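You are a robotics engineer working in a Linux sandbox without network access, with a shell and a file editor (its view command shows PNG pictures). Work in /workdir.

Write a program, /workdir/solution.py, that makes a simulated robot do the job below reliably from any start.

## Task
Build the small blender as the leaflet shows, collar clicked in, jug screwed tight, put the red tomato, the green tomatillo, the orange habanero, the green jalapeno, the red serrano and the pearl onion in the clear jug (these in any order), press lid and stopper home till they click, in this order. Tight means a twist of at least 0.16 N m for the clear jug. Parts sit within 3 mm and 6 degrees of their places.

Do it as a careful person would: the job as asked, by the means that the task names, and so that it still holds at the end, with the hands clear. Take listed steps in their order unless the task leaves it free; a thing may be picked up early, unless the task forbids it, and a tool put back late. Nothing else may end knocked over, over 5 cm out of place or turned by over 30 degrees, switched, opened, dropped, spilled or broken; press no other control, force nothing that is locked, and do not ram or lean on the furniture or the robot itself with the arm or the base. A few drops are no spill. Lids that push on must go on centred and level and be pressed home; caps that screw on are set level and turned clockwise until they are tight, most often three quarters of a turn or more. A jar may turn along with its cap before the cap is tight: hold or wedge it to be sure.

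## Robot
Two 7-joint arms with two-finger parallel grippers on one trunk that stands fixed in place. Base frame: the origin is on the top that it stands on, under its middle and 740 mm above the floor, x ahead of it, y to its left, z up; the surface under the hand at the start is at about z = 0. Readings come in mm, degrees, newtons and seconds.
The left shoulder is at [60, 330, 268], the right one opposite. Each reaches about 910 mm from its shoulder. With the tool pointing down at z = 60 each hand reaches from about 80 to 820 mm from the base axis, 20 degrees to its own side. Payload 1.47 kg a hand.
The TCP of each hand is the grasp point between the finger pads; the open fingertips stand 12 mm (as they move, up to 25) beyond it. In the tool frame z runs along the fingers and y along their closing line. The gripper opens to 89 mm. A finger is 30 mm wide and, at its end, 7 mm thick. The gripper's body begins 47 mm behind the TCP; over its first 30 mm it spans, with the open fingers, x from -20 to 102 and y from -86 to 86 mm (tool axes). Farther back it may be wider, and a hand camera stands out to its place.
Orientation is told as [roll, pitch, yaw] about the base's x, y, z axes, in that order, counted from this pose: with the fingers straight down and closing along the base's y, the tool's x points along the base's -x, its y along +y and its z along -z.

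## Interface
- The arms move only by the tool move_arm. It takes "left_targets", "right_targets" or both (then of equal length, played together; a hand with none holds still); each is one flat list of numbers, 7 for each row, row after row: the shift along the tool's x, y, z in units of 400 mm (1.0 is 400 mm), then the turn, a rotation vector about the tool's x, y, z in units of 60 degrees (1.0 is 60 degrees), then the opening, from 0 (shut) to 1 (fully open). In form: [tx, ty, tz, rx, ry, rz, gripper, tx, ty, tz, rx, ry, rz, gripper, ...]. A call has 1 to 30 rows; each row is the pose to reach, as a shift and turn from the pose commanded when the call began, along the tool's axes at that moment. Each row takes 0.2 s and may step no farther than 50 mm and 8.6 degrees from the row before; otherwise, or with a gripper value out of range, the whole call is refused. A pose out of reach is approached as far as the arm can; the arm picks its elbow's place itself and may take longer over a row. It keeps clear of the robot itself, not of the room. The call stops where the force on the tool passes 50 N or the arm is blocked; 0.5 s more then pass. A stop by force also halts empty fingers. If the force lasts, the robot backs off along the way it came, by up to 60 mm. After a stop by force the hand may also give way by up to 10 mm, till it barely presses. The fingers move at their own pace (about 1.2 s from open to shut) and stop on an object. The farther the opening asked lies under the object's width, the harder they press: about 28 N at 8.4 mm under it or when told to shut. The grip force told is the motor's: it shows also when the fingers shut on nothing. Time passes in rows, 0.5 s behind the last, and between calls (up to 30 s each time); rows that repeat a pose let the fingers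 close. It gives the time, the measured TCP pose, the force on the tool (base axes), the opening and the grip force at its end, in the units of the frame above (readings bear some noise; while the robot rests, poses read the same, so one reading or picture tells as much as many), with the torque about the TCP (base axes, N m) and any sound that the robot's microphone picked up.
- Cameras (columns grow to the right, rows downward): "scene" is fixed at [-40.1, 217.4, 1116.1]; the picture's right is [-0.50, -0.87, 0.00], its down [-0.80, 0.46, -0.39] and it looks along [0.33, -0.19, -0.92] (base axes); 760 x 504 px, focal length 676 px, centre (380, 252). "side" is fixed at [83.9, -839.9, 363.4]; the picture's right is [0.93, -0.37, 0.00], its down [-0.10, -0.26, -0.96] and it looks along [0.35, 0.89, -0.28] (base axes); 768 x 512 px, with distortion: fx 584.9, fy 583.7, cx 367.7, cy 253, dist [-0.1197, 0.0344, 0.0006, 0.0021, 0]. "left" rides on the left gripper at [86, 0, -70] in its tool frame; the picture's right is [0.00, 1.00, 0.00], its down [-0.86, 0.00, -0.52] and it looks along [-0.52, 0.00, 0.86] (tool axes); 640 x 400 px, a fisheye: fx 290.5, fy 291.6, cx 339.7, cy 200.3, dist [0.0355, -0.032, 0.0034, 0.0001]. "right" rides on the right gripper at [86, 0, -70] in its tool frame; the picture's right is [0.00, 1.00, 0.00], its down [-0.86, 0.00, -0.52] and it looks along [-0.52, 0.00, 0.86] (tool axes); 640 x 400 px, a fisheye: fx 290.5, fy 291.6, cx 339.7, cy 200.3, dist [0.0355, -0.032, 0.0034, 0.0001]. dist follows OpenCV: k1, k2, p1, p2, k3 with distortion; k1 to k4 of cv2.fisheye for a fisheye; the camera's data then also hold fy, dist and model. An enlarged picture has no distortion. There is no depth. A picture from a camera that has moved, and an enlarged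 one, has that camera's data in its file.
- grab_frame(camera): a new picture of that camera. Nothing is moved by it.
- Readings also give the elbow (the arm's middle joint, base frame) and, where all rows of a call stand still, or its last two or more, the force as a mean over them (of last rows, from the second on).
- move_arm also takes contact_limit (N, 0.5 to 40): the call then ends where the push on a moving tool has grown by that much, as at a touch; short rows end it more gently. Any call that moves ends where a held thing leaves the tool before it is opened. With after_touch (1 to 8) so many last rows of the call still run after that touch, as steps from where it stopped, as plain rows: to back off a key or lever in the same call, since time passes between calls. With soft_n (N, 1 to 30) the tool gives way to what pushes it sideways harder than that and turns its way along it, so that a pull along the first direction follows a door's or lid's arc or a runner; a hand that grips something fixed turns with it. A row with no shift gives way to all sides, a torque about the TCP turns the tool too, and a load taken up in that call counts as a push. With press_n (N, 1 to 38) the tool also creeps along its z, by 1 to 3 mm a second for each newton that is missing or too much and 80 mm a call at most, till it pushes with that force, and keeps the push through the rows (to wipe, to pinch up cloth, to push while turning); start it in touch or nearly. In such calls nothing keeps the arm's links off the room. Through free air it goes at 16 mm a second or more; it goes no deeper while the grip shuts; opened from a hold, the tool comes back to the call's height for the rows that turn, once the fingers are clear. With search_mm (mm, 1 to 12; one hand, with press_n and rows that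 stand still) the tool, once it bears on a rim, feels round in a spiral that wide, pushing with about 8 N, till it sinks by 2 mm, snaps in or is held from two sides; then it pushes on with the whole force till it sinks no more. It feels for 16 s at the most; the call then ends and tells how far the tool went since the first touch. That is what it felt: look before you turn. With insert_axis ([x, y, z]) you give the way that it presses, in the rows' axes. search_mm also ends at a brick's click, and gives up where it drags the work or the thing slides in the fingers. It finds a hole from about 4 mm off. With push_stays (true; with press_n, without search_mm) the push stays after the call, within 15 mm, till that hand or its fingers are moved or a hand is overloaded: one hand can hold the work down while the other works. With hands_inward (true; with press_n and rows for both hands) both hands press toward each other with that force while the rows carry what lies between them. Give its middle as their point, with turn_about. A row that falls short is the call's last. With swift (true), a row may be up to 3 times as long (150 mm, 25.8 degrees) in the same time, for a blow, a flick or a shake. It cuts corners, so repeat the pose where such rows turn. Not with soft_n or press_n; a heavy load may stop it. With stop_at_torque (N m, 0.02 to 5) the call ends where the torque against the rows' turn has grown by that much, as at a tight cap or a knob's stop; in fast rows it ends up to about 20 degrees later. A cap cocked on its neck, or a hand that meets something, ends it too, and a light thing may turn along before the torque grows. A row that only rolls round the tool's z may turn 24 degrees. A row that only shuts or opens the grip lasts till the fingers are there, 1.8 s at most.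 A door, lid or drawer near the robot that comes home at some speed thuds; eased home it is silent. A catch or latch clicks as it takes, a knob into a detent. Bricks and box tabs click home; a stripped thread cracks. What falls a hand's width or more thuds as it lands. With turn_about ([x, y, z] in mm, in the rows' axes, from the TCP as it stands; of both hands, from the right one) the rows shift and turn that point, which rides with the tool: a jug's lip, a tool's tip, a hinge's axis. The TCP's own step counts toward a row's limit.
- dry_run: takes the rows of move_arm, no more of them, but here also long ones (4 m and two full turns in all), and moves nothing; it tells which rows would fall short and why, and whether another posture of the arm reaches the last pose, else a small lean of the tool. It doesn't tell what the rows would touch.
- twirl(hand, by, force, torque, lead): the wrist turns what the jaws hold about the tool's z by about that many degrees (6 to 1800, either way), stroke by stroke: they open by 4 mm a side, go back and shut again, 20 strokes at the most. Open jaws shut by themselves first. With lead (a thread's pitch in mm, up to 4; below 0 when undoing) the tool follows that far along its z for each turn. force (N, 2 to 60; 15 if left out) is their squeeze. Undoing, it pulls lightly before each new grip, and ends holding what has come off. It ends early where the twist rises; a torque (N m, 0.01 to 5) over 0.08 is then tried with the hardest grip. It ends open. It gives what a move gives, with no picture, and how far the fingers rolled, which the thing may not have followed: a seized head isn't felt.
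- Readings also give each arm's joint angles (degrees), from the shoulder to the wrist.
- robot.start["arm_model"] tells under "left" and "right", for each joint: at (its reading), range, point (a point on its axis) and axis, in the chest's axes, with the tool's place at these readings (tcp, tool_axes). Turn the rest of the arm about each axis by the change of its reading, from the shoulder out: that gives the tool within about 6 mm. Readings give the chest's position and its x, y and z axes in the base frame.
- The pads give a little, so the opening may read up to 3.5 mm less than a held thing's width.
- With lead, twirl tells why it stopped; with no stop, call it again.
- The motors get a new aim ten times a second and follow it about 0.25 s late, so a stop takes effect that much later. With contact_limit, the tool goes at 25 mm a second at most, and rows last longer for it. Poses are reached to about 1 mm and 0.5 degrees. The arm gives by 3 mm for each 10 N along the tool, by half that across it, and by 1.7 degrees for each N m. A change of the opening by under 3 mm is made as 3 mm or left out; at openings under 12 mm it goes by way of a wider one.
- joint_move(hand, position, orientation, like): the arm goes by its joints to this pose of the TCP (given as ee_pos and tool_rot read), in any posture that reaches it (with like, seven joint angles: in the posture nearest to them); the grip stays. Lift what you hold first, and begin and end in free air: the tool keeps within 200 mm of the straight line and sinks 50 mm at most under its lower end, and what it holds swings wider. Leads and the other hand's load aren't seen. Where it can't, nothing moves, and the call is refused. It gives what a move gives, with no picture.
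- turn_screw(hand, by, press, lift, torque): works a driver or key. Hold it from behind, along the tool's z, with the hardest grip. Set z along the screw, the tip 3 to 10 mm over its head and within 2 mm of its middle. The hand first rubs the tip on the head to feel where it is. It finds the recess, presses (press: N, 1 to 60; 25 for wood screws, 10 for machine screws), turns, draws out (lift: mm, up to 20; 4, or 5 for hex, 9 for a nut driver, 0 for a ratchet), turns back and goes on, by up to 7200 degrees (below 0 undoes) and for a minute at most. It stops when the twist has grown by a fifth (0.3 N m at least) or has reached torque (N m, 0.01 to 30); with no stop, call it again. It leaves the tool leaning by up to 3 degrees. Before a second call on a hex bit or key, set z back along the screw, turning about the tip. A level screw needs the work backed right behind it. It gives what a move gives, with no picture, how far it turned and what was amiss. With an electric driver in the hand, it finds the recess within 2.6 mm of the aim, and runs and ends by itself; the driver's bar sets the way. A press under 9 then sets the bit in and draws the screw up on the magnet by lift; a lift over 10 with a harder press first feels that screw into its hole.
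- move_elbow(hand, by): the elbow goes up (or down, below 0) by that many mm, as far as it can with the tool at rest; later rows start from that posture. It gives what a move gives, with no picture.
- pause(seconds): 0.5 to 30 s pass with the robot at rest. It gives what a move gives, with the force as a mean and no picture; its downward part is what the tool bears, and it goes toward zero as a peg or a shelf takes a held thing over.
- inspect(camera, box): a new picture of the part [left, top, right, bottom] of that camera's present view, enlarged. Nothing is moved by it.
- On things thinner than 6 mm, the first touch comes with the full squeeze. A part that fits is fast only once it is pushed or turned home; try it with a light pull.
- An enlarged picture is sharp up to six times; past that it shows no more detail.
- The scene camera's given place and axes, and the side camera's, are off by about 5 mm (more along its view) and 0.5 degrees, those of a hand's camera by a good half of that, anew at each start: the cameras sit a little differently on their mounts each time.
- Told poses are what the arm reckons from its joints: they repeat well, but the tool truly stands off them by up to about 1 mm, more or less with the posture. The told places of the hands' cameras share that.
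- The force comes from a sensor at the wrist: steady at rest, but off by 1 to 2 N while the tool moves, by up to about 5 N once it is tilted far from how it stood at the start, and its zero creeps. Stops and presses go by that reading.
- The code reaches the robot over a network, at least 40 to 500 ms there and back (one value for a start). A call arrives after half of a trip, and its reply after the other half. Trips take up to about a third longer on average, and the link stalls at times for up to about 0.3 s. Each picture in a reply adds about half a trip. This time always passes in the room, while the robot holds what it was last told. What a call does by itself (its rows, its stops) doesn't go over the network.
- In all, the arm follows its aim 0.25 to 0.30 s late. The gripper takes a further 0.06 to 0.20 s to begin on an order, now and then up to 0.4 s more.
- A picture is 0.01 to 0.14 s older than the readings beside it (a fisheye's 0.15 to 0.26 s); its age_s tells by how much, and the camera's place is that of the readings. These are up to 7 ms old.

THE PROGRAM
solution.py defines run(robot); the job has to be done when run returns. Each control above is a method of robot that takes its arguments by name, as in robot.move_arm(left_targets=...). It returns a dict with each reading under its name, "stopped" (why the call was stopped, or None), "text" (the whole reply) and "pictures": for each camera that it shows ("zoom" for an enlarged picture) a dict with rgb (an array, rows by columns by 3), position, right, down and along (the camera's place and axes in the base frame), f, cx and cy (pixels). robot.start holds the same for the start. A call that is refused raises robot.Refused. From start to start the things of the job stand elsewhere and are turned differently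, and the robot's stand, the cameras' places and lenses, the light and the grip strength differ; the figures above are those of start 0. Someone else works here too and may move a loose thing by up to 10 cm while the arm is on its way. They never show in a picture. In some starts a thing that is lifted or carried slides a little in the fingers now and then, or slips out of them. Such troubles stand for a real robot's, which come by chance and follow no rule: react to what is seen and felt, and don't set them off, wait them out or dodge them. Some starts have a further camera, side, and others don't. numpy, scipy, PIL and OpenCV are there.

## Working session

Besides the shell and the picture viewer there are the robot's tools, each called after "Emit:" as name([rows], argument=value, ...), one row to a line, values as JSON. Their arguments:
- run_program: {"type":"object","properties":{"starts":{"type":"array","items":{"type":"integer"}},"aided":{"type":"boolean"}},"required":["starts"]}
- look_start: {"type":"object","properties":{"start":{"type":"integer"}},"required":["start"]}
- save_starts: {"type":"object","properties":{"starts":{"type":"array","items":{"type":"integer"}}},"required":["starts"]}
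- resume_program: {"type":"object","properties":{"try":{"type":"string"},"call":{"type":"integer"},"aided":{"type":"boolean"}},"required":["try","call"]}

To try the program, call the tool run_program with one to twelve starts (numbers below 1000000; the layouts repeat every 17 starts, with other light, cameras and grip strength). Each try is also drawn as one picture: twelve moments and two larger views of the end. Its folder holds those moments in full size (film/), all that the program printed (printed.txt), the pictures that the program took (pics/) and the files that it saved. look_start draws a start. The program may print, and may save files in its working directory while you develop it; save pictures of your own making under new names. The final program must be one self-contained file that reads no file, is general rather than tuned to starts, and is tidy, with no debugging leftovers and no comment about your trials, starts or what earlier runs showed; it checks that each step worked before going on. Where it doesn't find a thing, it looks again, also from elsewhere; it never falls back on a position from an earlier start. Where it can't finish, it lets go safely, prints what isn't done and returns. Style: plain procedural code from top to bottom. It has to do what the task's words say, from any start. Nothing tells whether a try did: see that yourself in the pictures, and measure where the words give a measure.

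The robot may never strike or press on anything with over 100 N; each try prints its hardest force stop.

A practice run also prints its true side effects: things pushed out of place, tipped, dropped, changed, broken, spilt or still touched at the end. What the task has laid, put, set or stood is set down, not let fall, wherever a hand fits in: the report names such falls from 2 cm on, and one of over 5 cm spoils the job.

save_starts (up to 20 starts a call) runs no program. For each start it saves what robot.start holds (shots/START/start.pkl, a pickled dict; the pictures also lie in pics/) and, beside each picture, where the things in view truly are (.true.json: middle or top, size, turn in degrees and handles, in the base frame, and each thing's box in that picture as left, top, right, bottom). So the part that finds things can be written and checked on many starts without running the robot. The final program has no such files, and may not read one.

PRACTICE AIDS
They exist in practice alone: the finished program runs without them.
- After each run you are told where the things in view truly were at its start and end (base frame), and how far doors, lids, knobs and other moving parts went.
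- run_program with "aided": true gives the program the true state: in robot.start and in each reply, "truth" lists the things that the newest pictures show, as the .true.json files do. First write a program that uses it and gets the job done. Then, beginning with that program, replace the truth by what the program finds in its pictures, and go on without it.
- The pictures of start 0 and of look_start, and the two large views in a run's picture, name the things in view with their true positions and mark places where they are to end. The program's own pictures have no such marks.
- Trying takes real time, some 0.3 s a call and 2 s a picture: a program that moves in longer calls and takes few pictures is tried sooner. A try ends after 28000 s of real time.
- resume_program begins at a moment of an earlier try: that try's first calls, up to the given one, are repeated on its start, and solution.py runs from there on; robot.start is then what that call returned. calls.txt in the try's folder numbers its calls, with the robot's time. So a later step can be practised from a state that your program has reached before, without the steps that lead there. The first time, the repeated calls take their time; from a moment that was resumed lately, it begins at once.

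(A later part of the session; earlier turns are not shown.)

```bash
cd /workdir && cat src/b_view.py src/c_edges.py src/d_spot.py
```

```text
# ---------------------------------------------------------------- pictures

def as_view(picture, hand):
    """A picture with its camera's pose in the frame of the tool that carries it."""
    camera = shift(picture["position"])
    camera[:3, :3] = np.transpose([picture["right"], picture["down"], picture["along"]])
    return dict(picture, hand=hand, tool=tool(hand), camera=relative(tool(hand), camera),
                width=float(read(hand, "grip_width")), load=state["held"][hand])


def eye(view):
    return view["tool"] @ state["mount"][view["hand"]] @ view["camera"]


def project(view, points):
    x, y, z = np.moveaxis(carry(np.linalg.inv(eye(view)), points), -1, 0)
    if view.get("model") == "fisheye":
        off = np.hypot(x, y) + 1e-9
        angle = np.minimum(np.arctan2(off, z), 1.4)
        scale = angle * np.polyval([*view["dist"][::-1], 1], angle ** 2) / off
    else:
        scale = 1 / np.maximum(z, 1)
    return np.stack([view["cx"] + view["f"] * x * scale, view["cy"] + view.get("fy", view["f"]) * y * scale], -1)


def wide_view(hand):
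    wait(hand, 2)
    return as_view(call("grab_frame", camera=hand)["pictures"][hand], hand)


def close_view(hand, point, radius):
    """An enlarged picture of what lies within a radius of a point."""
    wait(hand, 2)
    lens = dict(state["lens"][hand], tool=tool(hand))
    corners = project(lens, point + radius * np.array([(1, 0), (-1, 0), (0, 1), (0, -1)]) @ eye(lens)[:3, :2].T)
    size = np.array(lens["rgb"].shape[1::-1])
    first = np.clip(corners.min(0), 0, size - 40)
    box = np.hstack([first, np.clip(corners.max(0), first + 40, size)])
    return as_view(call("inspect", camera=hand, box=box.round().astype(int).tolist())["pictures"]["zoom"], hand)


def viewpoint(point, heading, pitch, distance):
    """The tool pose from which the hand's camera looks straight at a point."""
    pose = downward(heading, pitch)
    return placed(pose, point - carry(pose, np.array([86, 0, -70]) + distance * np.array([-0.517, 0, 0.856])))


# ---------------------------------------------------------------- measuring parts by their edges

# solid: rings of material that hide what lies behind them (inner and outer radius, foot, top).
# rings: circular edges (radius, height, weight). walls: cones whose outline shows (radius and
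# height at both ends, weight). lines: straight edges (both ends, weight).
MODELS = {
    "motor": dict(
        solid=[(12, 56, 80, 92), (30, 37, 92, 103)],
        rings=[(56, 92, 1), (56, 80, 1), (12, 92, 1), (12, 80, 1)]),
    "slots": dict(
        lines=[((s * 29.6, y * 7.4, 103), (s * 35.4, y * 8.8, 103), 1) for s in (1, -1) for y in (1, -1)]
        + [((x, -4.5, 103), (x, 4.5, 103), -0.7) for x in (-37, -30, 30, 37)]),
    "collar": dict(
        solid=[(9.9, 29, 0, 4), (25, 29, 0, 20)],
        rings=[(29, 20, 1), (29, 0, 0.5), (25, 20, 1), (9.9, 4, 1), (9.9, 0, 0.5)],
        walls=[(29, 8, 29, 20, 1)]),
    "tab left": dict(solid=[(0, 29, 0, 20)], lines=[((s * 30.5, s * 4.5, 7), (s * 37.5, s * 4.5, 7), 1) for s in (1, -1)]),
    "tab right": dict(solid=[(0, 29, 0, 20)], lines=[((s * 30.5, s * -4.5, 7), (s * 37.5, s * -4.5, 7), 1) for s in (1, -1)]),
    "tab end": dict(solid=[(0, 29, 0, 20)], lines=[((s * 38, -4, 7), (s * 38, 4, 7), 1) for s in (1, -1)]),
    "rotor": dict(
        solid=[(0, 24, 11, 13), (0, 6.5, 13, 37)],
        rings=[(24.1, 13, 1), (24.1, 11, 0.3)],
        walls=[(6.5, 22, 6.5, 35, 1)]),
    "gasket": dict(
        solid=[(18.7, 24, 0, 4)],
        rings=[(24, 4, 1), (24, 0, 1), (18.7, 4, 1), (18.7, 0, 1)]),
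    "ribs": dict(solid=[(18.7, 24, 0, 4)], lines=[((x, -26, 0), (x, 26, 0), 1) for x in (-14, -8, 8, 14)]),
    "lid": dict(
        solid=[(15, 57, 10, 13), (15, 23, 13, 28)],
        rings=[(57, 13, 1), (23, 28, 1), (15, 28, 1)]),
    "stopper": dict(
        solid=[(0, 18.6, 9.4, 22.3)],
        rings=[(18.6, 22.3, 1), (18.9, 9.4, 1)],
        walls=[(19, 11, 19, 21, 1)]),
    "jug's foot": dict(
        solid=[(21.7, 24.1, 0, 11)],
        rings=[(24.1, 0, 1), (21.7, 0, 0.7)],
        walls=[(24.1, 1, 24.1, 11, 2), (24.6, 14, 38.6, 29, 1)]),
    "jug": dict(
        rings=[(53.3, 149.3, 1), (24.1, 0, 1)],
        walls=[(42.8, 33, 53.2, 147, 1), (24.6, 14, 38.6, 29, 1), (24.1, 1, 24.1, 11, 1)],
        tubes=[((60, 0, 56), (78, 0, 59), 7.2, 1), ((87, 0, 75), (89, 0, 118), 7.2, 1),
               ((64, 0, 134), (78, 0, 134), 7.2, 1)]),
}


def blender_model():
    """The edges of the blender as far as it is built, in the motor's frame."""
    plate = [(56, 92, 1), (56, 80, 1)]
    if "collar" not in state["built"]:
        return MODELS["motor"]
    if "jug" not in state["built"]:
        return dict(solid=MODELS["motor"]["solid"] + [(25, 29, 92, 112)], rings=[(29, 112, 1), (25, 112, 1)] + plate)
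    solid = [(0, 56, 80, 92), (0, 32, 92, 128), (0, 42, 128, 170), (0, 46, 170, 210), (0, 49, 210, 245)]
    rim = things["jug"][2, 3] + 150
    top = [(53.3, rim, 1), (50.6, rim, 1)]
    if "lid" in state["built"]:
        solid, top = solid + [(0, 57, 256, 259), (15, 23, 259, 274)], [(57, 259, 1), (23, 274, 1), (15, 274, 1)]
    return dict(solid=solid, rings=top + plate, walls=[(42.8, rim - 117, 53.2, rim - 3, 1)])


def model_edges(name, viewer):
    """Points along a part's edges as seen from a place in its frame: points, tangents, weights."""
    model = MODELS[name]
    chains, lines = [], list(model.get("lines", []))
    for radius, height, weight in model.get("rings", []):
        angles = np.linspace(0, 2 * np.pi, int(24 + 2 * radius), endpoint=False)
        cos, sin = np.cos(angles), np.sin(angles)
        chains.append(np.stack(np.broadcast_arrays(radius * cos, radius * sin, height, -sin, cos, 0, weight), 1))
    for r0, z0, r1, z1, weight in model.get("walls", []):
        share = (r0 + (r1 - r0) * (viewer[2] - z0) / (z1 - z0)) / np.hypot(*viewer[:2])
        for side in (1, -1) if abs(share) < 0.9 else ():
            spin = turn(Z, bearing(viewer) + side * np.degrees(np.arccos(share)))
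            lines.append((*carry(spin, [(r0, 0, z0), (r1, 0, z1)]), weight))
    for start, end, radius, weight in model.get("tubes", []):
        aside = radius * unit(np.cross(np.subtract(end, start), viewer - start))
        lines += [(start + side * aside, end + side * aside, weight) for side in (1, -1)]
    for start, end, weight in lines:
        along = np.subtract(end, start)
        points = np.linspace(start, end, int(4 + np.linalg.norm(along) / 3))
        chains.append(np.hstack([points, np.tile([*unit(along), weight], (len(points), 1))]))
    table = np.vstack(chains)
    return table[:, :3], table[:, 3:6], table[:, 6]


def visible_edges(name, pose, view):
    """The part's edges, with weight zero where the part itself, the fingers or their load hide them."""
    viewer = relative(pose, eye(view))[:3, 3]
    points, tangents, weights = model_edges(name, viewer)
    rays = points[:, None] + unit(viewer - points)[:, None] * np.geomspace(0.5, 110, 28)[:, None]
    radius, height = np.hypot(rays[..., 0], rays[..., 1]), rays[..., 2]
    hidden = np.zeros(radius.shape, bool)
    for inner, outer, foot, top in MODELS[name].get("solid", []):
        hidden |= (radius > inner + 0.02) & (radius < outer - 0.02) & (height > foot + 0.02) & (height < top - 0.02)
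    x, y, z = np.moveaxis(carry(relative(view["tool"], pose), rays), -1, 0)
    out, back = abs(y) - view["width"] / 2, tip_reach(view["width"]) - z
    hidden |= (abs(x) < 16.5) & (back > -1) & (out > -0.5) & (out < 9 + 0.25 * back)
    hidden = hidden.any(1)
    if view.get("load") and view["load"][0] not in (name, "jug", "gasket"):
        frame = relative(view["tool"] @ view["load"][1], pose)
        ends, start = carry(frame, points), carry(frame, viewer)
        for _, radius, *levels in BULK[view["load"][0]]:
            for level in levels:
                share = (level - start[2]) / (ends[:, 2:] - start[2])
                hidden |= (share[:, 0] < 1) & (np.linalg.norm((start + share * (ends - start))[:, :2], axis=1) < radius + 1)
    return points, tangents, weights * ~hidden


def sample(image, pixels):
    pixels = pixels.astype(np.float32)
    return cv2.remap(image, pixels[..., 0], pixels[..., 1], cv2.INTER_LINEAR, borderMode=cv2.BORDER_REPLICATE)


def softened(view, blur):
    if blur not in view:
        view[blur] = cv2.GaussianBlur(np.log(view["rgb"].astype(np.float32) + 14), (0, 0), blur)
    return view[blur]


def in_picture(view, pose, points, tangents):
    """Pixels of edge points, the directions across the edges, and pixels per mm there."""
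    pixels = project(view, carry(pose, points))
    along = project(view, carry(pose, points + 0.1 * tangents)) - pixels
    scale = view["f"] / np.linalg.norm(carry(pose, points) - eye(view)[:3, 3], axis=1)
    inside = ((pixels > 4) & (pixels < np.array(view["rgb"].shape[1::-1]) - 5)).all(1)
    return pixels, unit(along[:, ::-1] * [1, -1] + 1e-9), scale, inside


def contrast(view, pixels, across, blur):
    """How plain an edge is at each pixel, from 0 to 1; the first axis runs along the edges."""
    image = softened(view, blur)
    step = sample(image, pixels + across * blur) - sample(image, pixels - across * blur)
    return np.linalg.norm(ndimage.uniform_filter1d(step, 3, axis=0), axis=-1)


def match_edges(name, pose, view, reach):
    """Finds the picture's edge next to each edge point of the part, up to reach mm away."""
    points, tangents, weights = visible_edges(name, pose, view)
    pixels, across, scale, inside = in_picture(view, pose, points, tangents)
    span = max(3, int(reach * np.median(scale)))
    offsets = np.arange(-span - 1, span + 2)
    strength = contrast(view, pixels[:, None] + across[:, None] * offsets[:, None], across[:, None], 1.3)
    before, here, after = strength[:, :-2], strength[:, 1:-1], strength[:, 2:]
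    appeal = (here >= before) * (here >= after) * here / (here + 0.15) * np.exp(-(offsets[1:-1] / span) ** 2)
    best = np.arange(len(points)), appeal.argmax(1)
    bend = np.maximum(2 * here[best] - before[best] - after[best], 1e-6)
    offset = offsets[1:-1][best[1]] + np.clip((after[best] - before[best]) / (2 * bend), -0.5, 0.5)
    plain = (appeal[best] > 0) * here[best] ** 2 / (here[best] ** 2 + 0.08 ** 2)
    goal, near = pixels + across * offset[:, None], np.maximum(0.35, 1.2 / scale)
    return points, goal, across / scale[:, None], weights * inside, plain, near


def small_move(values):
    return shift(values[:3]) @ turn(values[3:])


def fit_edges(name, pose, views, spread, reach=2.5):
    """Refines a part's pose, which may be off by spread along and about the part's axes.

    Gives the pose and the share of the part's edges that the pictures bear out.
    """
    middle = shift(0, 0, MODELS[name]["rings"][0][1])
    values, firmness = np.zeros(6), np.array(spread, float) ** -2

    def moved(values):
        return pose @ middle @ small_move(values) @ np.linalg.inv(middle)

    def misses(values):
        return np.hstack([((project(view, carry(moved(values), points)) - goal) * across).sum(1)
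                          for view, (points, goal, across, *_) in zip(views, matches)])

    for width in np.geomspace(reach, reach / 4, 7):
        matches = [match_edges(name, moved(values), view, width) for view in views]
        weights, plain, near = np.hstack([match[3:] for match in matches])
        miss = misses(values)
        slopes = np.transpose([misses(values + 0.01 * step) - miss for step in np.eye(6)]) / 0.01
        change = np.zeros(6)
        for tolerance in np.geomspace(width, width / 3, 5):
            trust = 2 * weights * plain / (1 + ((miss + slopes @ change) / tolerance) ** 2) ** 2
            change = -np.linalg.solve(slopes.T * trust @ slopes + np.diag(firmness),
                                      slopes.T * trust @ miss + values * firmness)
        values = values + change
    return moved(values), np.sum(weights * plain * (abs(misses(values)) < near)) / (weights.sum() + 5)


def search_edges(name, pose, view, reach, step):
    """The level shift of a pose, by up to reach, at which the part's edges fit best: score and pose."""
    grid = np.arange(-reach, reach + step / 2, step)
    shifts = np.stack(np.broadcast_arrays(grid[:, None], grid, 0), -1).reshape(-1, 3)
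    points, tangents, weights = visible_edges(name, pose, view)
    pixels, across, scale, inside = in_picture(view, pose, points, tangents)
    pixels = project(view, carry(pose, points)[:, None] + shifts)
    strength = contrast(view, pixels, across[:, None], max(1, round(0.5 * step * np.median(scale))))
    scores = (weights * inside) @ (strength / (strength + 0.2)) / (abs(weights) @ inside + 5)
    return scores.max(), shift(shifts[scores.argmax()]) @ pose


def find_slots(name, pose, view):
    """How well a pair of tabs, slots or ribs shows at each degree of half a turn."""
    return np.array([search_edges(name, pose @ turn(Z, yaw), view, 0, 0.8)[0] for yaw in range(180)])


def solve_mount(views, poses):
    """Sets the camera's seat so that the motor, as measured in each view, stands in one place.

    Gives how far the measurements then lie apart.
    """
    hand, seat = views[0]["hand"], shift(views[0]["camera"][:3, 3])
    seen = [carry(relative(eye(view), pose), 92 * Z) for view, pose in zip(views, poses)]

    def misses(values):
        state["mount"][hand] = seat @ small_move(values) @ np.linalg.inv(seat)
        places = np.array([carry(eye(view), point) for view, point in zip(views, seen)])
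        return (places - [*places[:, :2].mean(0), 92]) * [1, 1, 0.4]

    values = optimize.least_squares(
        lambda values: np.hstack([misses(values).ravel() / 0.3, values / [3, 3, 4, 0.2, 0.2, 0.2]]), np.zeros(6)).x
    return abs(misses(values)).max()


# ---------------------------------------------------------------- spotting things by colour and outline

def oval(length, width=None, count=20):
    """An outline, counter-clockwise; with a negative length it runs the other way, as round a hole."""
    angles = np.linspace(0, 2 * np.pi, count, endpoint=False)
    return np.stack([length * np.cos(angles), abs(width or length) * np.sin(angles)], 1)


def polygon(corners, count):
    corners = np.array([*corners, corners[0]], float)
    marks = np.hstack([0, np.cumsum(np.linalg.norm(np.diff(corners, axis=0), axis=1))])
    return np.transpose([np.interp(np.linspace(0, marks[-1], count, endpoint=False), marks, c) for c in corners.T])


# Middle and half width of the hue, and the saturation that makes it plain.
HUES = {"red": (5, 16, 0.35), "orange": (31, 12, 0.22), "lime": (70, 18, 0.3), "green": (104, 19, 0.25),
        "teal": (163, 25, 0.15)}

# Colour, heights of the outline, its slack, how deep the colour reaches in from it,
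# the turns to try, and the outlines seen from above.
LOOKS = {
    "leaflet": ("grey", (0,), 12, 24, (-6, -3, 0, 3, 6), [polygon([(40, 215), (0, 215), (0, -215), (40, -215)], 60)[:32]]),
    "motor": ("grey", (90,), 7, 14, [0], [oval(56, count=30), oval(-12, count=8)]),
    "collar": ("dark", (10, 26), 4.5, 11, [0], [oval(29, count=24), oval(-10, count=8)]),
    "rotor": ("grey", (21,), 5, 20, [0], [oval(23)]),
    "gasket": ("red", (17,), 2.7, 2.7, [0], [oval(24), oval(-18.7)]),
    "jug": ("grey", (52,), 8, 22, range(0, 360, 10),
            [polygon([(-75, -25), (-62, -25), (-42, -44), (75, -54), (75, 54), (-42, 44), (-62, 25), (-75, 25)], 44)]),
    "lid": ("teal", (20,), 7, 14, [0], [oval(57, count=30), oval(-14, count=6)]),
    "stopper": ("dark", (14, 30), 4.5, 15, [0], [oval(19)]),
    "tomato": ("red", (26,), 6, 10, [0], [oval(21)]),
    "tomatillo": ("lime", (24,), 6, 10, [0], [oval(18.5)]),
    "onion": ("white", (24,), 5, 10, [0], [oval(17)]),
    "habanero": ("orange", (23,), 5, 8, [0], [oval(14.5)]),
    "jalapeno": ("green", (18,), 4.5, 8, range(0, 180, 10), [oval(23, 10)]),
    "serrano": ("red", (16,), 4.5, 7, range(0, 180, 10), [oval(23, 8)]),
}


def ramp(value, start, end):
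    return np.clip((value - start) / (end - start), 0, 1)


def shades(rgb, colour):
    """For each pixel, a level that is higher on a thing of this colour than beside it, and how well the colour fits."""
    high, low = rgb.max(-1), rgb.min(-1)
    saturation = (high - low) / (high + 12)
    if colour in HUES:
        hue, spread, plain = HUES[colour]
        fits = ramp(abs(wrap(cv2.cvtColor(rgb, cv2.COLOR_RGB2HSV)[..., 0] - hue)), spread + 3, spread - 3)
        return fits * saturation / plain, fits
    level = {"dark": -np.log(high + 8) / 0.3, "white": np.log(low + 8) / 0.25, "grey": -saturation / 0.2}[colour]
    return level, ramp(saturation, 0.55, 0.38)


def unblocked(view):
    """A mask of the picture without its border and without the hand that took it."""
    if "unblocked" not in view:
        mask = np.zeros(view["rgb"].shape[:2], np.float32)
        mask[2:-2, 2:-2] = 1
        balls = np.vstack([hand_balls(view["width"])[:-4], [(18, y, -62, 14) for y in range(-50, 51, 10)]])
        centres = carry(view["tool"], balls[:, :3])
        edges = project(view, centres[:, None] + (balls[:, 3:, None] + 4) * oval(1) @ eye(view)[:3, :2].T)
        for edge in np.clip(edges, -9000, 9000).astype(np.int32):
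            cv2.fillPoly(mask, [edge], 0)
        view["unblocked"] = mask
    return view["unblocked"]


def flattened(view, colour, ground, heights, cell):
    """A view laid onto level planes: their shades, which cells it shows, and how steeply it looks at them."""
    rays = np.dstack([ground, np.full(ground.shape[:2], heights[-1])]) - eye(view)[:3, 3]
    distance = np.linalg.norm(rays, axis=-1)
    rgb = cv2.GaussianBlur(view["rgb"].astype(np.float32), (0, 0), max(0.5, 0.3 * cell * view["f"] / distance.min()))
    layers = []
    for height in heights:
        pixels = project(view, np.dstack([ground, np.full(distance.shape, height)]))
        layers.append(shades(sample(rgb, pixels), colour))
    shown = sample(unblocked(view), pixels) * (rays @ eye(view)[:3, 2] > 0.55 * distance)
    return np.array(layers), shown, abs(rays[..., 2]) / distance


def spot(name, views, middle, reach):
    """Where a thing may lie within reach of a point: scores from 0 to 1 and level poses, best first."""
    colour, heights, slack, depth, turns, outlines = LOOKS[name]
    points = np.vstack(outlines)
    outward = np.vstack([unit(np.gradient(line, axis=0)[:, ::-1] * [1, -1]) for line in outlines])
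    probes = points[:, None] + outward[:, None] * np.array([-slack, -depth, slack, 2.3 * slack])[:, None]
    cell = slack / 1.5
    rim = int(np.linalg.norm(probes, axis=-1).max() / cell) + 2
    nx, ny = (np.ones(2) * reach / cell).astype(int)
    ground = middle[:2] + cell * np.moveaxis(np.mgrid[-nx - rim:nx + rim + 1, -ny - rim:ny + rim + 1], 0, -1)

    def window(layer, offset):
        x, y = rim + np.round(offset / cell).astype(int)
        return layer[..., x:x + 2 * nx + 1, y:y + 2 * ny + 1]

    total, weights = np.zeros((2, len(turns), 2 * nx + 1, 2 * ny + 1), np.float32)
    for view in views:
        layers, shown, steepness = flattened(view, colour, ground, heights, cell)
        for i, angle in enumerate(turns):
            votes, cover = 0, 0
            for probe in probes @ turn(Z, angle)[:2, :2].T:
                inner, core, outer, far = (window(layers[:, 0], offset) for offset in probe)
                step = np.clip(np.minimum(inner, core) - np.maximum(outer, far), 0, 1)
                seen = window(shown, probe[0]) * window(shown, probe[2]) / len(probes)
                votes, cover = votes + seen * (step * window(layers[:, 1], probe[0])).max(0), cover + seen
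            weight = (cover * window(steepness, np.zeros(2))) ** 6
            total[i] += weight * ndimage.maximum_filter(votes, 1 + 2 * int(7 / cell) * (len(views) > 1))
            weights[i] += weight
    scores = total / np.maximum(weights, 0.1)
    best = ndimage.gaussian_filter(scores.max(0), 0.7 if len(views) == 1 else 5 / cell)
    peaks = np.argwhere((best == ndimage.maximum_filter(best, int(30 / cell))) & (best > 0.2))
    found = [(scores[:, x, y].max(), shift(ground[x + rim, y + rim], heights[0]) @ turn(Z, turns[scores[:, x, y].argmax()]))
             for x, y in peaks]
    return sorted(found, key=lambda item: -item[0])[:10]
```

```bash
cd /workdir && cat src/e_sight.py
```

```text
# ---------------------------------------------------------------- measuring things where they lie

def tipped(angle, count):
    """No tilt, and a tilt by that angle in each of count directions."""
    return [np.eye(4)] + [turn(carry(turn(Z, way), X), angle) for way in np.arange(count) * 360 / count]


def resting_poses(name, place):
    """The poses in which a part may rest at a spotted place."""
    x, y = place[:2, 3]
    if name == "jug":
        return [shift(x, y, 54) @ turn(Z, bearing(place[:3, 0]) + yaw) @ turn(Y, lean) @ turn(Z, roll) @ shift(0, 0, -75)
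                for yaw in range(-15, 16, 3) for lean in (85, 90) for roll in (-60, 60)]
    feet, tilts = {"motor": ((0, -6, 6), tipped(0, 0)), "rotor": ((7,), tipped(30, 12)),
                   "gasket": ((16, 8, 0), tipped(20, 8))}.get(name, ((8, 0), tipped(7, 6)))
    return [shift(x, y, foot + 12) @ tilt @ shift(0, 0, -12) for tilt in tilts for foot in feet]


def measure(name, poses, view, reach=15, rise=4):
    """A part's pose from its edges, starting from the first and the likeliest of the poses, and its support."""
    lean = {"motor": 0.3, "blender": 0.3, "collar": 4, "rotor": 4, "gasket": 3, "jug": 3}.get(name, 1.5)
    spread = [3, 3, rise, lean, lean, 6 if name == "jug" else 0.01]
    coarse = 1.6 if name == "jug" else 1
    starts = [search_edges(name, pose, view, reach * coarse, max(1.5, reach / 30) * coarse) for pose in poses]
    starts = starts[:1] + sorted(starts[1:], key=lambda start: -start[0])[:7]
    fits = [fit_edges(name, pose, [view], spread, 2.5 * coarse) for _, pose in starts]
    return max(fits, key=lambda fit: fit[1] - 0.008 * min(slant(fit[0]), 20 if name == "gasket" else 10))


def find_tabs(view, belief):
    """Turns the collar's pose to where its tabs show, by their edges and by having the colour of its rim.

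    The belief tells how well earlier pictures bore out each degree of half a turn.
    """
    def colours(points):
        return sample(softened(view, 1.3), project(view, carry(pose, points)))

    pose = things["collar"] @ turn(Z, -bearing(things["collar"][:3, 0]))
    rim = np.median(colours(np.insert(oval(27), 2, 20, axis=1)[None]), axis=(0, 1))
    tabs = [(x, y, 7) for x in (-35, -32, 32, 35) for y in (-2, 2)]
    differences = colours([carry(turn(Z, yaw), tabs) for yaw in range(180)]) - rim
    alike = np.exp(-3 * np.linalg.norm(differences - 0.8 * differences.mean(-1, keepdims=True), axis=-1)).mean(1)
    edges = np.prod([find_slots(edge, pose, view) for edge in ("tab left", "tab right", "tab end")], axis=0)
    state["tabs"] = belief * (np.cbrt(edges) * alike + 0.02)
    things["collar"] = pose @ turn(Z, state["tabs"].argmax())


def note_pose(name, pose, view, belief):
    """Notes where a part lies, turned to the collar's tabs or to the ribs on which the gasket may rest."""
    things[name] = pose
    if name == "collar":
        find_tabs(view, belief)
    if name == "gasket":
        scores = ndimage.gaussian_filter1d(find_slots("ribs", pose, view), 7, mode="wrap")
        things[name] = pose @ turn(Z, scores.argmax())


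def middle_of(name):
    return carry(things[name], Z * {"motor": 92, "jug": 75}.get(name, 12))


def breadth(name):
    return 100 if name == "jug" else max(x + radius for x, radius, _, _ in BULK[name])


def borne_out(name, support):
    return support > {"motor": 0.6, "jug": 0.38}.get(name, 0.5)


def promise(name, score, place):
    """A spotted place's score, less where the blender or the leaflet stands or where the thing was missed before."""
    misses = sum(thing == name and np.linalg.norm(point[:2] - place[:2, 3]) < 25 for thing, point in state["missed"])
    on_blender = name != "motor" and "motor" in things and np.linalg.norm(place[:2, 3] - things["motor"][:2, 3]) < 65
    x, y, _ = relative(things["leaflet"], place)[:3, 3] if name != "leaflet" and "leaflet" in things else -X
    return score - 0.1 * misses - (on_blender or (x > 0 and abs(y) < 250))


def sight(name, hand, point, reach):
    """Looks for a loose thing within reach of a point, from where the hand is; true if it was found."""
    view = close_view(hand, point, reach + breadth(name) + 15)
    found = [(promise(name, score, place) - np.linalg.norm(place[:2, 3] - point[:2]) / 1000, place)
             for score, place in spot(name, [view], point, reach)]
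    for score, place in sorted(found, key=lambda item: -item[0])[:3]:
        if score < (0.5 if name in VEGETABLES and reach > 20 else 0.35):
            break
        if name in VEGETABLES:
            things[name] = placed(place, [*place[:2, 3], 8])
            return True
        pose, support = measure(name, resting_poses(name, place), view)
        if borne_out(name, support):
            note_pose(name, pose, view, 1)
            return True
    return False


def sight_closely(name, hand):
    """Measures a thing from just above it; false if it isn't where it was."""
    if name in VEGETABLES:
        return sight(name, hand, middle_of(name), 15)
    view = close_view(hand, middle_of(name), breadth(name) + 22)
    others = [] if name == "jug" else resting_poses(name, shift(middle_of(name)))
    pose, support = measure(name, [things[name], *others], view, 7)
    if not borne_out(name, support):
        return False
    note_pose(name, pose, view, state["tabs"])
    return True


def look_at(point, hands, distance, aside=0, lean=15):
    """Takes one of the hands to where its camera looks steeply down on a point; gives that hand."""
    options = [option(hand, [viewpoint(point, bearing(point - shoulder(hand)) + off, pitch, distance)], FULL_OPENING,
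                      ((off - aside) / 40) ** 2 + ((pitch - lean) / 10) ** 2 + np.linalg.norm(point - shoulder(hand)) / 200)
               for hand in hands for off in range(-90, 91, 15) for pitch in (-5, 5, 15, 25)]
    way = start_on(options)
    return way and way["hand"]


def survey(aside=0):
    """Looks over the whole table and notes, for each loose thing, the places where it may lie."""
    views = []
    for hand, side in zip(HANDS, (1, -1)):
        for x, y in (390, 430), (210, 470), (270, 90):
            if look_at(np.array([x, side * y + aside, 0.0]), [hand], 540, aside):
                views.append(wide_view(hand))
    for name in (name for name in LOOKS if name not in state["built"][1:]):
        found = [(promise(name, *item), item[1]) for item in spot(name, views, np.array([360, -60]), np.array([290, 760]))]
        found = sorted((item for item in found if item[0] > 0), key=lambda item: -item[0])
        state["leads"][name] = [place[:3, 3] for score, place in found if score > 0.3]
        if found and name not in things:
            things[name] = resting_poses(name, found[0][1])[0] if name in MODELS else found[0][1]


def locate(name):
    """Finds a loose thing: where it was last seen, where else it may be, and then by searching the table afresh."""
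    for aside in 0, 50, -50:
        if aside:
            survey(aside)
        points = [middle_of(name)] if name in things and not aside else []
        points += [lead for lead in state["leads"][name][:4] if all(np.linalg.norm(lead - point) > 60 for point in points)]
        for point in points:
            hand = look_at(point, HANDS, 420, aside)
            if hand and sight(name, hand, point, 110):
                return
    raise Trouble(f"the {name} wasn't found")


def calibrate(hand):
    """Finds how a camera truly sits on its hand, by viewing the motor from three sides; true if it worked."""
    centre = middle_of("motor")
    outward = bearing(centre - shoulder(hand))
    options = []
    for lean in 0, 10, 20, -10:
        tilt = shift(centre) @ turn(carry(turn(Z, outward), Y), -lean) @ shift(-centre)
        for spread in 100, 80, 60:
            for off in -30, 0, 30:
                path = [tilt @ viewpoint(centre, outward + off + side * spread, 0, 155) for side in (-1, 0, 1)]
                options.append(option(hand, [above(hand, path[0]), *path], FULL_OPENING, abs(lean) / 8 + (100 - spread) / 8))
    way = start_on(options)
    views, poses, mount = [], [], state["mount"][hand]
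    for pose in way["path"][1:] if way else []:
        move(hand, pose)
        views.append(close_view(hand, centre, 80))
        pose, support = measure("motor", resting_poses("motor", shift(centre)), views[-1])
        if not borne_out("motor", support):
            return False
        poses.append(pose)
    if not way or solve_mount(views, poses) > 0.8:
        state["mount"][hand] = mount
        return False
    poses = [measure("motor", [shift(*centre[:2], 0)], view)[0] for view in views]
    slots = sum(find_slots("slots", pose, view) for pose, view in zip(poses, views))
    things["motor"] = shift(*np.mean(poses, axis=0)[:2, 3], 0) @ turn(Z, slots.argmax())
    return True


def axis_point(height):
    return np.array([*things["motor"][:2, 3], height])


def move_blender(by):
    things.update({part: shift(by[:2], 0) @ things[part] for part in state["built"] if part in things})


def sight_blender(hand, reach):
    """Measures the blender within reach of where it stood, and moves its parts there; gives the picture, if it shows."""
    MODELS["blender"] = blender_model()
    top, tall = MODELS["blender"]["rings"][0][1], "jug" in state["built"]
    view = close_view(hand, axis_point(top - 30 * tall), 70 + 25 * tall + reach)
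    starts = [things["motor"], search_edges("blender", things["motor"], view, reach, 2.5)[1]]
    pose, support = measure("blender", starts, view, 4.5, 0.7)
    if support < 0.45:
        return None
    by = carry(pose, Z * top) - axis_point(top)
    if reach < 20 or np.linalg.norm(by[:2]) > 4:
        move_blender(by)
    return dict(view, top=carry(pose, Z * top))


def find_blender(hands):
    """Looks for the blender with one of the hands, which are empty, and measures it from close by; gives that hand."""
    height = 200 if "jug" in state["built"] else 100
    for aside in 0, 50, -50:
        hand = look_at(axis_point(height), hands, 360, aside)
        if hand and sight_blender(hand, 120):
            if "collar" not in state["built"]:
                found = calibrate(hand)
            else:
                found = look_at(axis_point(height), [hand], height + 70, aside) and sight_blender(hand, 8)
            if found:
                return hand
    raise Trouble("the blender wasn't found again")


def sight_load(hand):
    """Measures how a part lies in the fingers."""
    name, held = state["held"][hand]
    view = close_view(hand, carry(tool(hand) @ held, 12 * Z), breadth(name) + 20)
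    starts = [view["tool"] @ held, *(search_edges(name, shift(0, 0, -sunk) @ view["tool"] @ held, view, 15, 1.5)[1]
                                     for sunk in (0, 4, 8))]
    pose, support = measure(name, starts, view, 3, 2)
    if support > 0.35:
        state["held"][hand] = name, relative(view["tool"], pose)


def side_views(helper):
    """Two pictures of what hangs over the collar, from different sides, each set right by the collar's place in it."""
    views, headings = [], []
    for _ in range(4):
        options = [option(helper, [viewpoint(axis_point(150), heading, pitch, distance)], FULL_OPENING,
                          distance / 100 + sum(20 * np.cos(np.radians(heading - seen)) ** 4 for seen in headings),
                          heading=heading)
                   for heading in range(0, 360, 15) for pitch in (-25, -35, 85) for distance in (260, 330)
                   if all(abs(wrap(heading - seen, 180)) > 35 for seen in headings)]
        way = start_on(options)
        blender = way and sight_blender(helper, 20)
        if blender:
            view = close_view(helper, axis_point(185), 105)
            views.append(dict(view, tool=shift(112 * Z - blender["top"]) @ view["tool"]))
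            headings.append(way["heading"])
        elif way:
            state["tried"].append(way)
        if len(views) == 2:
            break
    park(helper)
    return [dict(view, tool=shift(axis_point(0)) @ view["tool"]) for view in views]


def locate_foot(pose, views):
    """The jug's pose with its foot where the sight lines to it cross, and how far they pass each other."""
    for reach, step in (9, 0.5), (3, 0.2):
        feet = np.array([search_edges("jug's foot", pose, view, reach, step)[1][:3, 3] for view in views])
        lines = unit(feet - [eye(view)[:3, 3] for view in views])
        across = np.eye(3) - lines[:, None] * lines[..., None]
        pose = placed(pose, np.linalg.solve(across.sum(0), np.einsum("nij,nj->i", across, feet)))
    return pose, np.linalg.norm(np.einsum("nij,nj->ni", across, feet - pose[:3, 3]), axis=1).sum()


def sight_hanging_jug(hand):
    """The other hand measures how the held jug hangs over the collar; true if it could."""
    guess = tool(hand) @ state["held"][hand][1]
    things["jug"], state["busy"] = guess, hand
    try:
        views = side_views(other(hand))
    finally:
        del things["jug"]
        state["busy"] = None
    if len(views) < 2:
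        return False
    starts = [guess @ shift(0, 0, 149) @ tilt @ shift(0, 0, -149) for tilt in tipped(2.5, 6) + tipped(6, 12)]
    pose, support = max((fit_edges("jug", start, views, [3, 3, 3, 3, 3, 6], 4) for start in starts), key=lambda fit: fit[1])
    pose, gap = locate_foot(pose, views)
    if support < 0.25 or gap > 3 or np.linalg.norm((pose - guess)[:3, 3]) > 30:
        return False
    state["held"][hand] = "jug", relative(tool(hand), pose)
    return True
```

```bash
cd /workdir && cat src/f_pick.py
```

```text
# ---------------------------------------------------------------- picking up

# How high on a thing the fingertips go, its width there, and the opening to come with.
GRIPS = {
    "motor": (94.5, 76, FULL_OPENING),
    "collar": (13, 58, 72), "rotor": (26, 13, 30), "gasket": (-5, 5.7, 14), "jug": (0, 9.3, 36),
    "lid": (14, 45.3, 62), "stopper": (13, 37, 54), "tomato": (3, 39.5, 60), "tomatillo": (3, 34.6, 56),
    "onion": (3, 33, 54), "habanero": (2, 27.3, 50), "jalapeno": (1, 19.6, 44), "serrano": (1, 14.6, 40),
}


def grips(name):
    """The tool poses, in a thing's frame, by which it can be held, each with a cost.

    The jug is pinched by its rim, the gasket by its wall with the fingers' corners down between the ribs.
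    """
    height, width, _ = GRIPS[name]
    if name == "jug":
        return [(turn(Z, around) @ shift(48, 0, 149) @ turn(Y, 6.5) @ shift(0, 0, -4) @ turn(X, lean) @ downward(heading),
                 ((abs(lean) - 45) / 10) ** 2 + 3 * (lean * heading > 0))
                for around in range(40, 321, 10) for lean in (-55, -45, -35, 35, 45, 55) for heading in (90, -90)]
    if name == "gasket":
        on_ribs = things[name][2, 3] > 11
        return [(turn(Z, heading) @ shift(0, side * 21.3, height) @ downward(0, pitch) @ shift(15, 0, -tip_reach(width)),
                 (45 - pitch) / 5 + 20 * (on_ribs and heading % 180 > 0))
                for heading in range(0, 360, 20) for side in (1, -1) for pitch in (35, 45)]
    headings = (0, 180) if name in ("jalapeno", "serrano") else range(0, 360, 15)
    lift, corner = (0.22, 0) if name in VEGETABLES else (0.07, 10)
    return [(shift(0, 0, height + lift * abs(pitch)) @ downward(heading, pitch)
             @ shift(np.clip(pitch / 2, -corner, corner), 0, -tip_reach(width)), abs(pitch) / 2.5)
            for heading in headings for pitch in (0, -10, 10, -20, 20, -30, 30)]


def way_in(name, grip):
    """The poses through which the tool comes to a grip: to look from, just short of it, and the grip."""
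    pose = things[name] @ grip
    near = pose @ shift(0, 0, -45) if name == "jug" else shift(22 * things[name][:3, 2]) @ pose
    return [shift(0, 0, 80 if name == "jug" else 48) @ near, near, pose]


def ways_to_grip(name):
    """The ways to a thing, dearer where the hand would then have a hard time at the blender."""
    choices = [(grip, cost) for grip, cost in grips(name) if (things[name] @ grip)[2, 2] < -0.35]
    options = []
    for hand in HANDS:
        for grip, cost in choices:
            path = way_in(name, grip)
            askew = 0 if name == "jug" else 60 * path[-1][2, 1] ** 2
            options.append(option(hand, [above(hand, path[0]), *path], GRIPS[name][2], cost + askew, grip=grip))
    options = rank(options, [name])
    options = [way for hand in HANDS for way in [way for way in options if way["hand"] == hand][:6]]
    for way in options:
        onward = rank(ways_to_seat(name, way["hand"], np.linalg.inv(way["grip"])), [name, *state["built"]])
        way["cost"] += onward[0]["total"] if onward else np.inf
    return options


def steady_grip(hand):
    """Waits until the fingers are at rest, and gives their force."""
    readings = []
    for _ in range(8):
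        wait(hand, 2)
        readings.append((read(hand, "grip_width"), read(hand, "grasp_force")))
        if len(readings) > 2 and all(np.ptp(readings[-3:], axis=0) < (0.7, 1.5)):
            break
    return np.mean(readings[-3:], axis=0)[1]


def squeeze_gently(hand, width):
    """Closes on soft food of about that width until it is just held; a step under 3 mm needs a run-up."""
    opening = width + 1.5
    for _ in range(7):
        if state["opening"][hand] - opening < 3.1:
            set_opening(hand, opening + 5)
        set_opening(hand, opening)
        pressure = steady_grip(hand)
        if pressure > 3.3:
            break
        opening -= 3.2 if pressure < 0.7 and opening > width else max(0.5, (5 - pressure) / 2.5)


def has_hold(hand, name):
    if name in VEGETABLES:
        return read(hand, "grasp_force") > 2
    return abs(read(hand, "grip_width") - GRIPS[name][1]) < (4.5 if name == "jug" else 3)


def keep_hold(hand):
    """Closes further on food that has settled in the fingers, and raises Slipped if the hand is empty."""
    load = state["held"][hand]
    if load[0] in VEGETABLES and read(hand, "grasp_force") < 1.5:
        state["held"][hand] = None
        set_opening(hand, state["opening"][hand] - 3.1)
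        state["held"][hand] = load
    if read(hand, "grasp_force") < 1.5 or read(hand, "grip_width") < 2:
        raise Slipped


def take(name, hand, grip):
    """From above a thing, goes down, grips it and lifts it; true if the hand then has it."""
    height, width, opening = GRIPS[name]
    set_opening(hand, opening)
    _, near, pose = way_in(name, grip)
    if not settle(hand, near, 0.5):
        return False
    if name in VEGETABLES:
        touch(hand, shift(0, 0, -height - 16) @ pose)
        ground = tool(hand)[2, 3] - pose[2, 3] + 8 + height + tip_reach(width) - tip_reach(opening)
        if ground > 13:
            return False
        move(hand, shift(0, 0, ground - 8) @ pose, hold=1)
        squeeze_gently(hand, width)
    else:
        if touch(hand, pose) and np.linalg.norm((tool(hand) - pose)[:3, 3]) > {"jug": 8, "gasket": 6.3}.get(name, 3):
            return False
        set_opening(hand, 0)
    if not has_hold(hand, name):
        return False
    state["origin"] = tool(hand)
    if not (nudge(hand, 15 * Z, pace=5) and has_hold(hand, name)):
        touch(hand, state["origin"])
        return False
    state["held"][hand] = name, relative(state["origin"], things.pop(name))
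    nudge(hand, 110 * Z, pace=20)
    return True


def let_go(hand, opening):
    state["held"][hand] = None
    set_opening(hand, opening)


def back_off(name, hand):
    """Lets go of a thing, or of nothing after a miss, and takes the hand up."""
    let_go(hand, GRIPS[name][2])
    withdraw(hand)


def withdraw(hand):
    """Backs the empty hand out along its fingers and opens it in free air."""
    move(hand, tool(hand) @ shift(0, 0, -60), 15)
    rise(hand)
    set_opening(hand, FULL_OPENING)


def pick_up(name):
    """Finds a thing and lifts it; gives the hand that holds it."""
    for _ in range(6):
        locate(name)
        way = start_on(ways_to_grip(name), [name])
        if not way:
            continue
        hand = way["hand"]
        state["tried"].append(way)
        if move(hand, way["path"][1]) and sight_closely(name, hand):
            grip = min((grip for grip, _ in grips(name)),
                       key=lambda grip: np.linalg.norm((things[name] @ grip - way["path"][-1]) * [50, 50, 50, 1]))
            if take(name, hand, grip):
                return hand
        state["missed"].append((name, middle_of(name)))
        back_off(name, hand)
    raise Trouble(f"the {name} couldn't be picked up")


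def put_back(hand):
    """Sets what a hand still holds down where it came from."""
    name, held = state["held"][hand]
    hover = shift(0, 0, 40) @ state["origin"]
    try:
        if start_on([option(hand, [above(hand, hover), hover], GRIPS[name][1])]):
            move(hand, hover)
        touch(hand, placed(tool(hand), [*tool(hand)[:2, 3], state["origin"][2, 3] - 5]))
    except Slipped:
        print(f"The {name} slipped out of the hand.")
    things[name] = state["origin"] @ held
    back_off(name, hand)


def distance_out(hand, pose):
    return np.linalg.norm((pose[:3, 3] - shoulder(hand))[:2])


def awkwardness(pose):
    """By how much a place is too near to one of the shoulders or too far from it."""
    return max(max(250 - distance_out(hand, pose), distance_out(hand, pose) - 650, 0) for hand in HANDS)


def slide_back(hands):
    """If the motor unit has been put where the arms can't work on it, slides it by its socket to where it stood."""
    if state["stand"] is None or awkwardness(things["motor"]) < awkwardness(state["stand"]) + 15:
        return
    by = shift((state["stand"] - things["motor"])[:2, 3], 0)
    if np.linalg.norm(by[:3, 3]) > 150 or "jug" in state["built"]:
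        return
    options = []
    for grip, cost in grips("motor"):
        _, near, pose = way_in("motor", grip)
        options += [option(hand, [above(hand, near), near, pose, by @ pose], FULL_OPENING, cost) for hand in hands]
    way = start_on(options, state["built"])
    if not way:
        return
    hand, (_, near, pose, _) = way["hand"], way["path"]
    if settle(hand, near, 0.5) and not touch(hand, pose):
        if abs(set_opening(hand, 0) - GRIPS["motor"][1]) < 5:
            move(hand, by @ shift(0, 0, 2) @ tool(hand), 5)
            nudge(hand, -2 * Z)
            move_blender(tool(hand)[:3, 3] - pose[:3, 3])
        set_opening(hand, FULL_OPENING)
    withdraw(hand)
    find_blender([hand])
```

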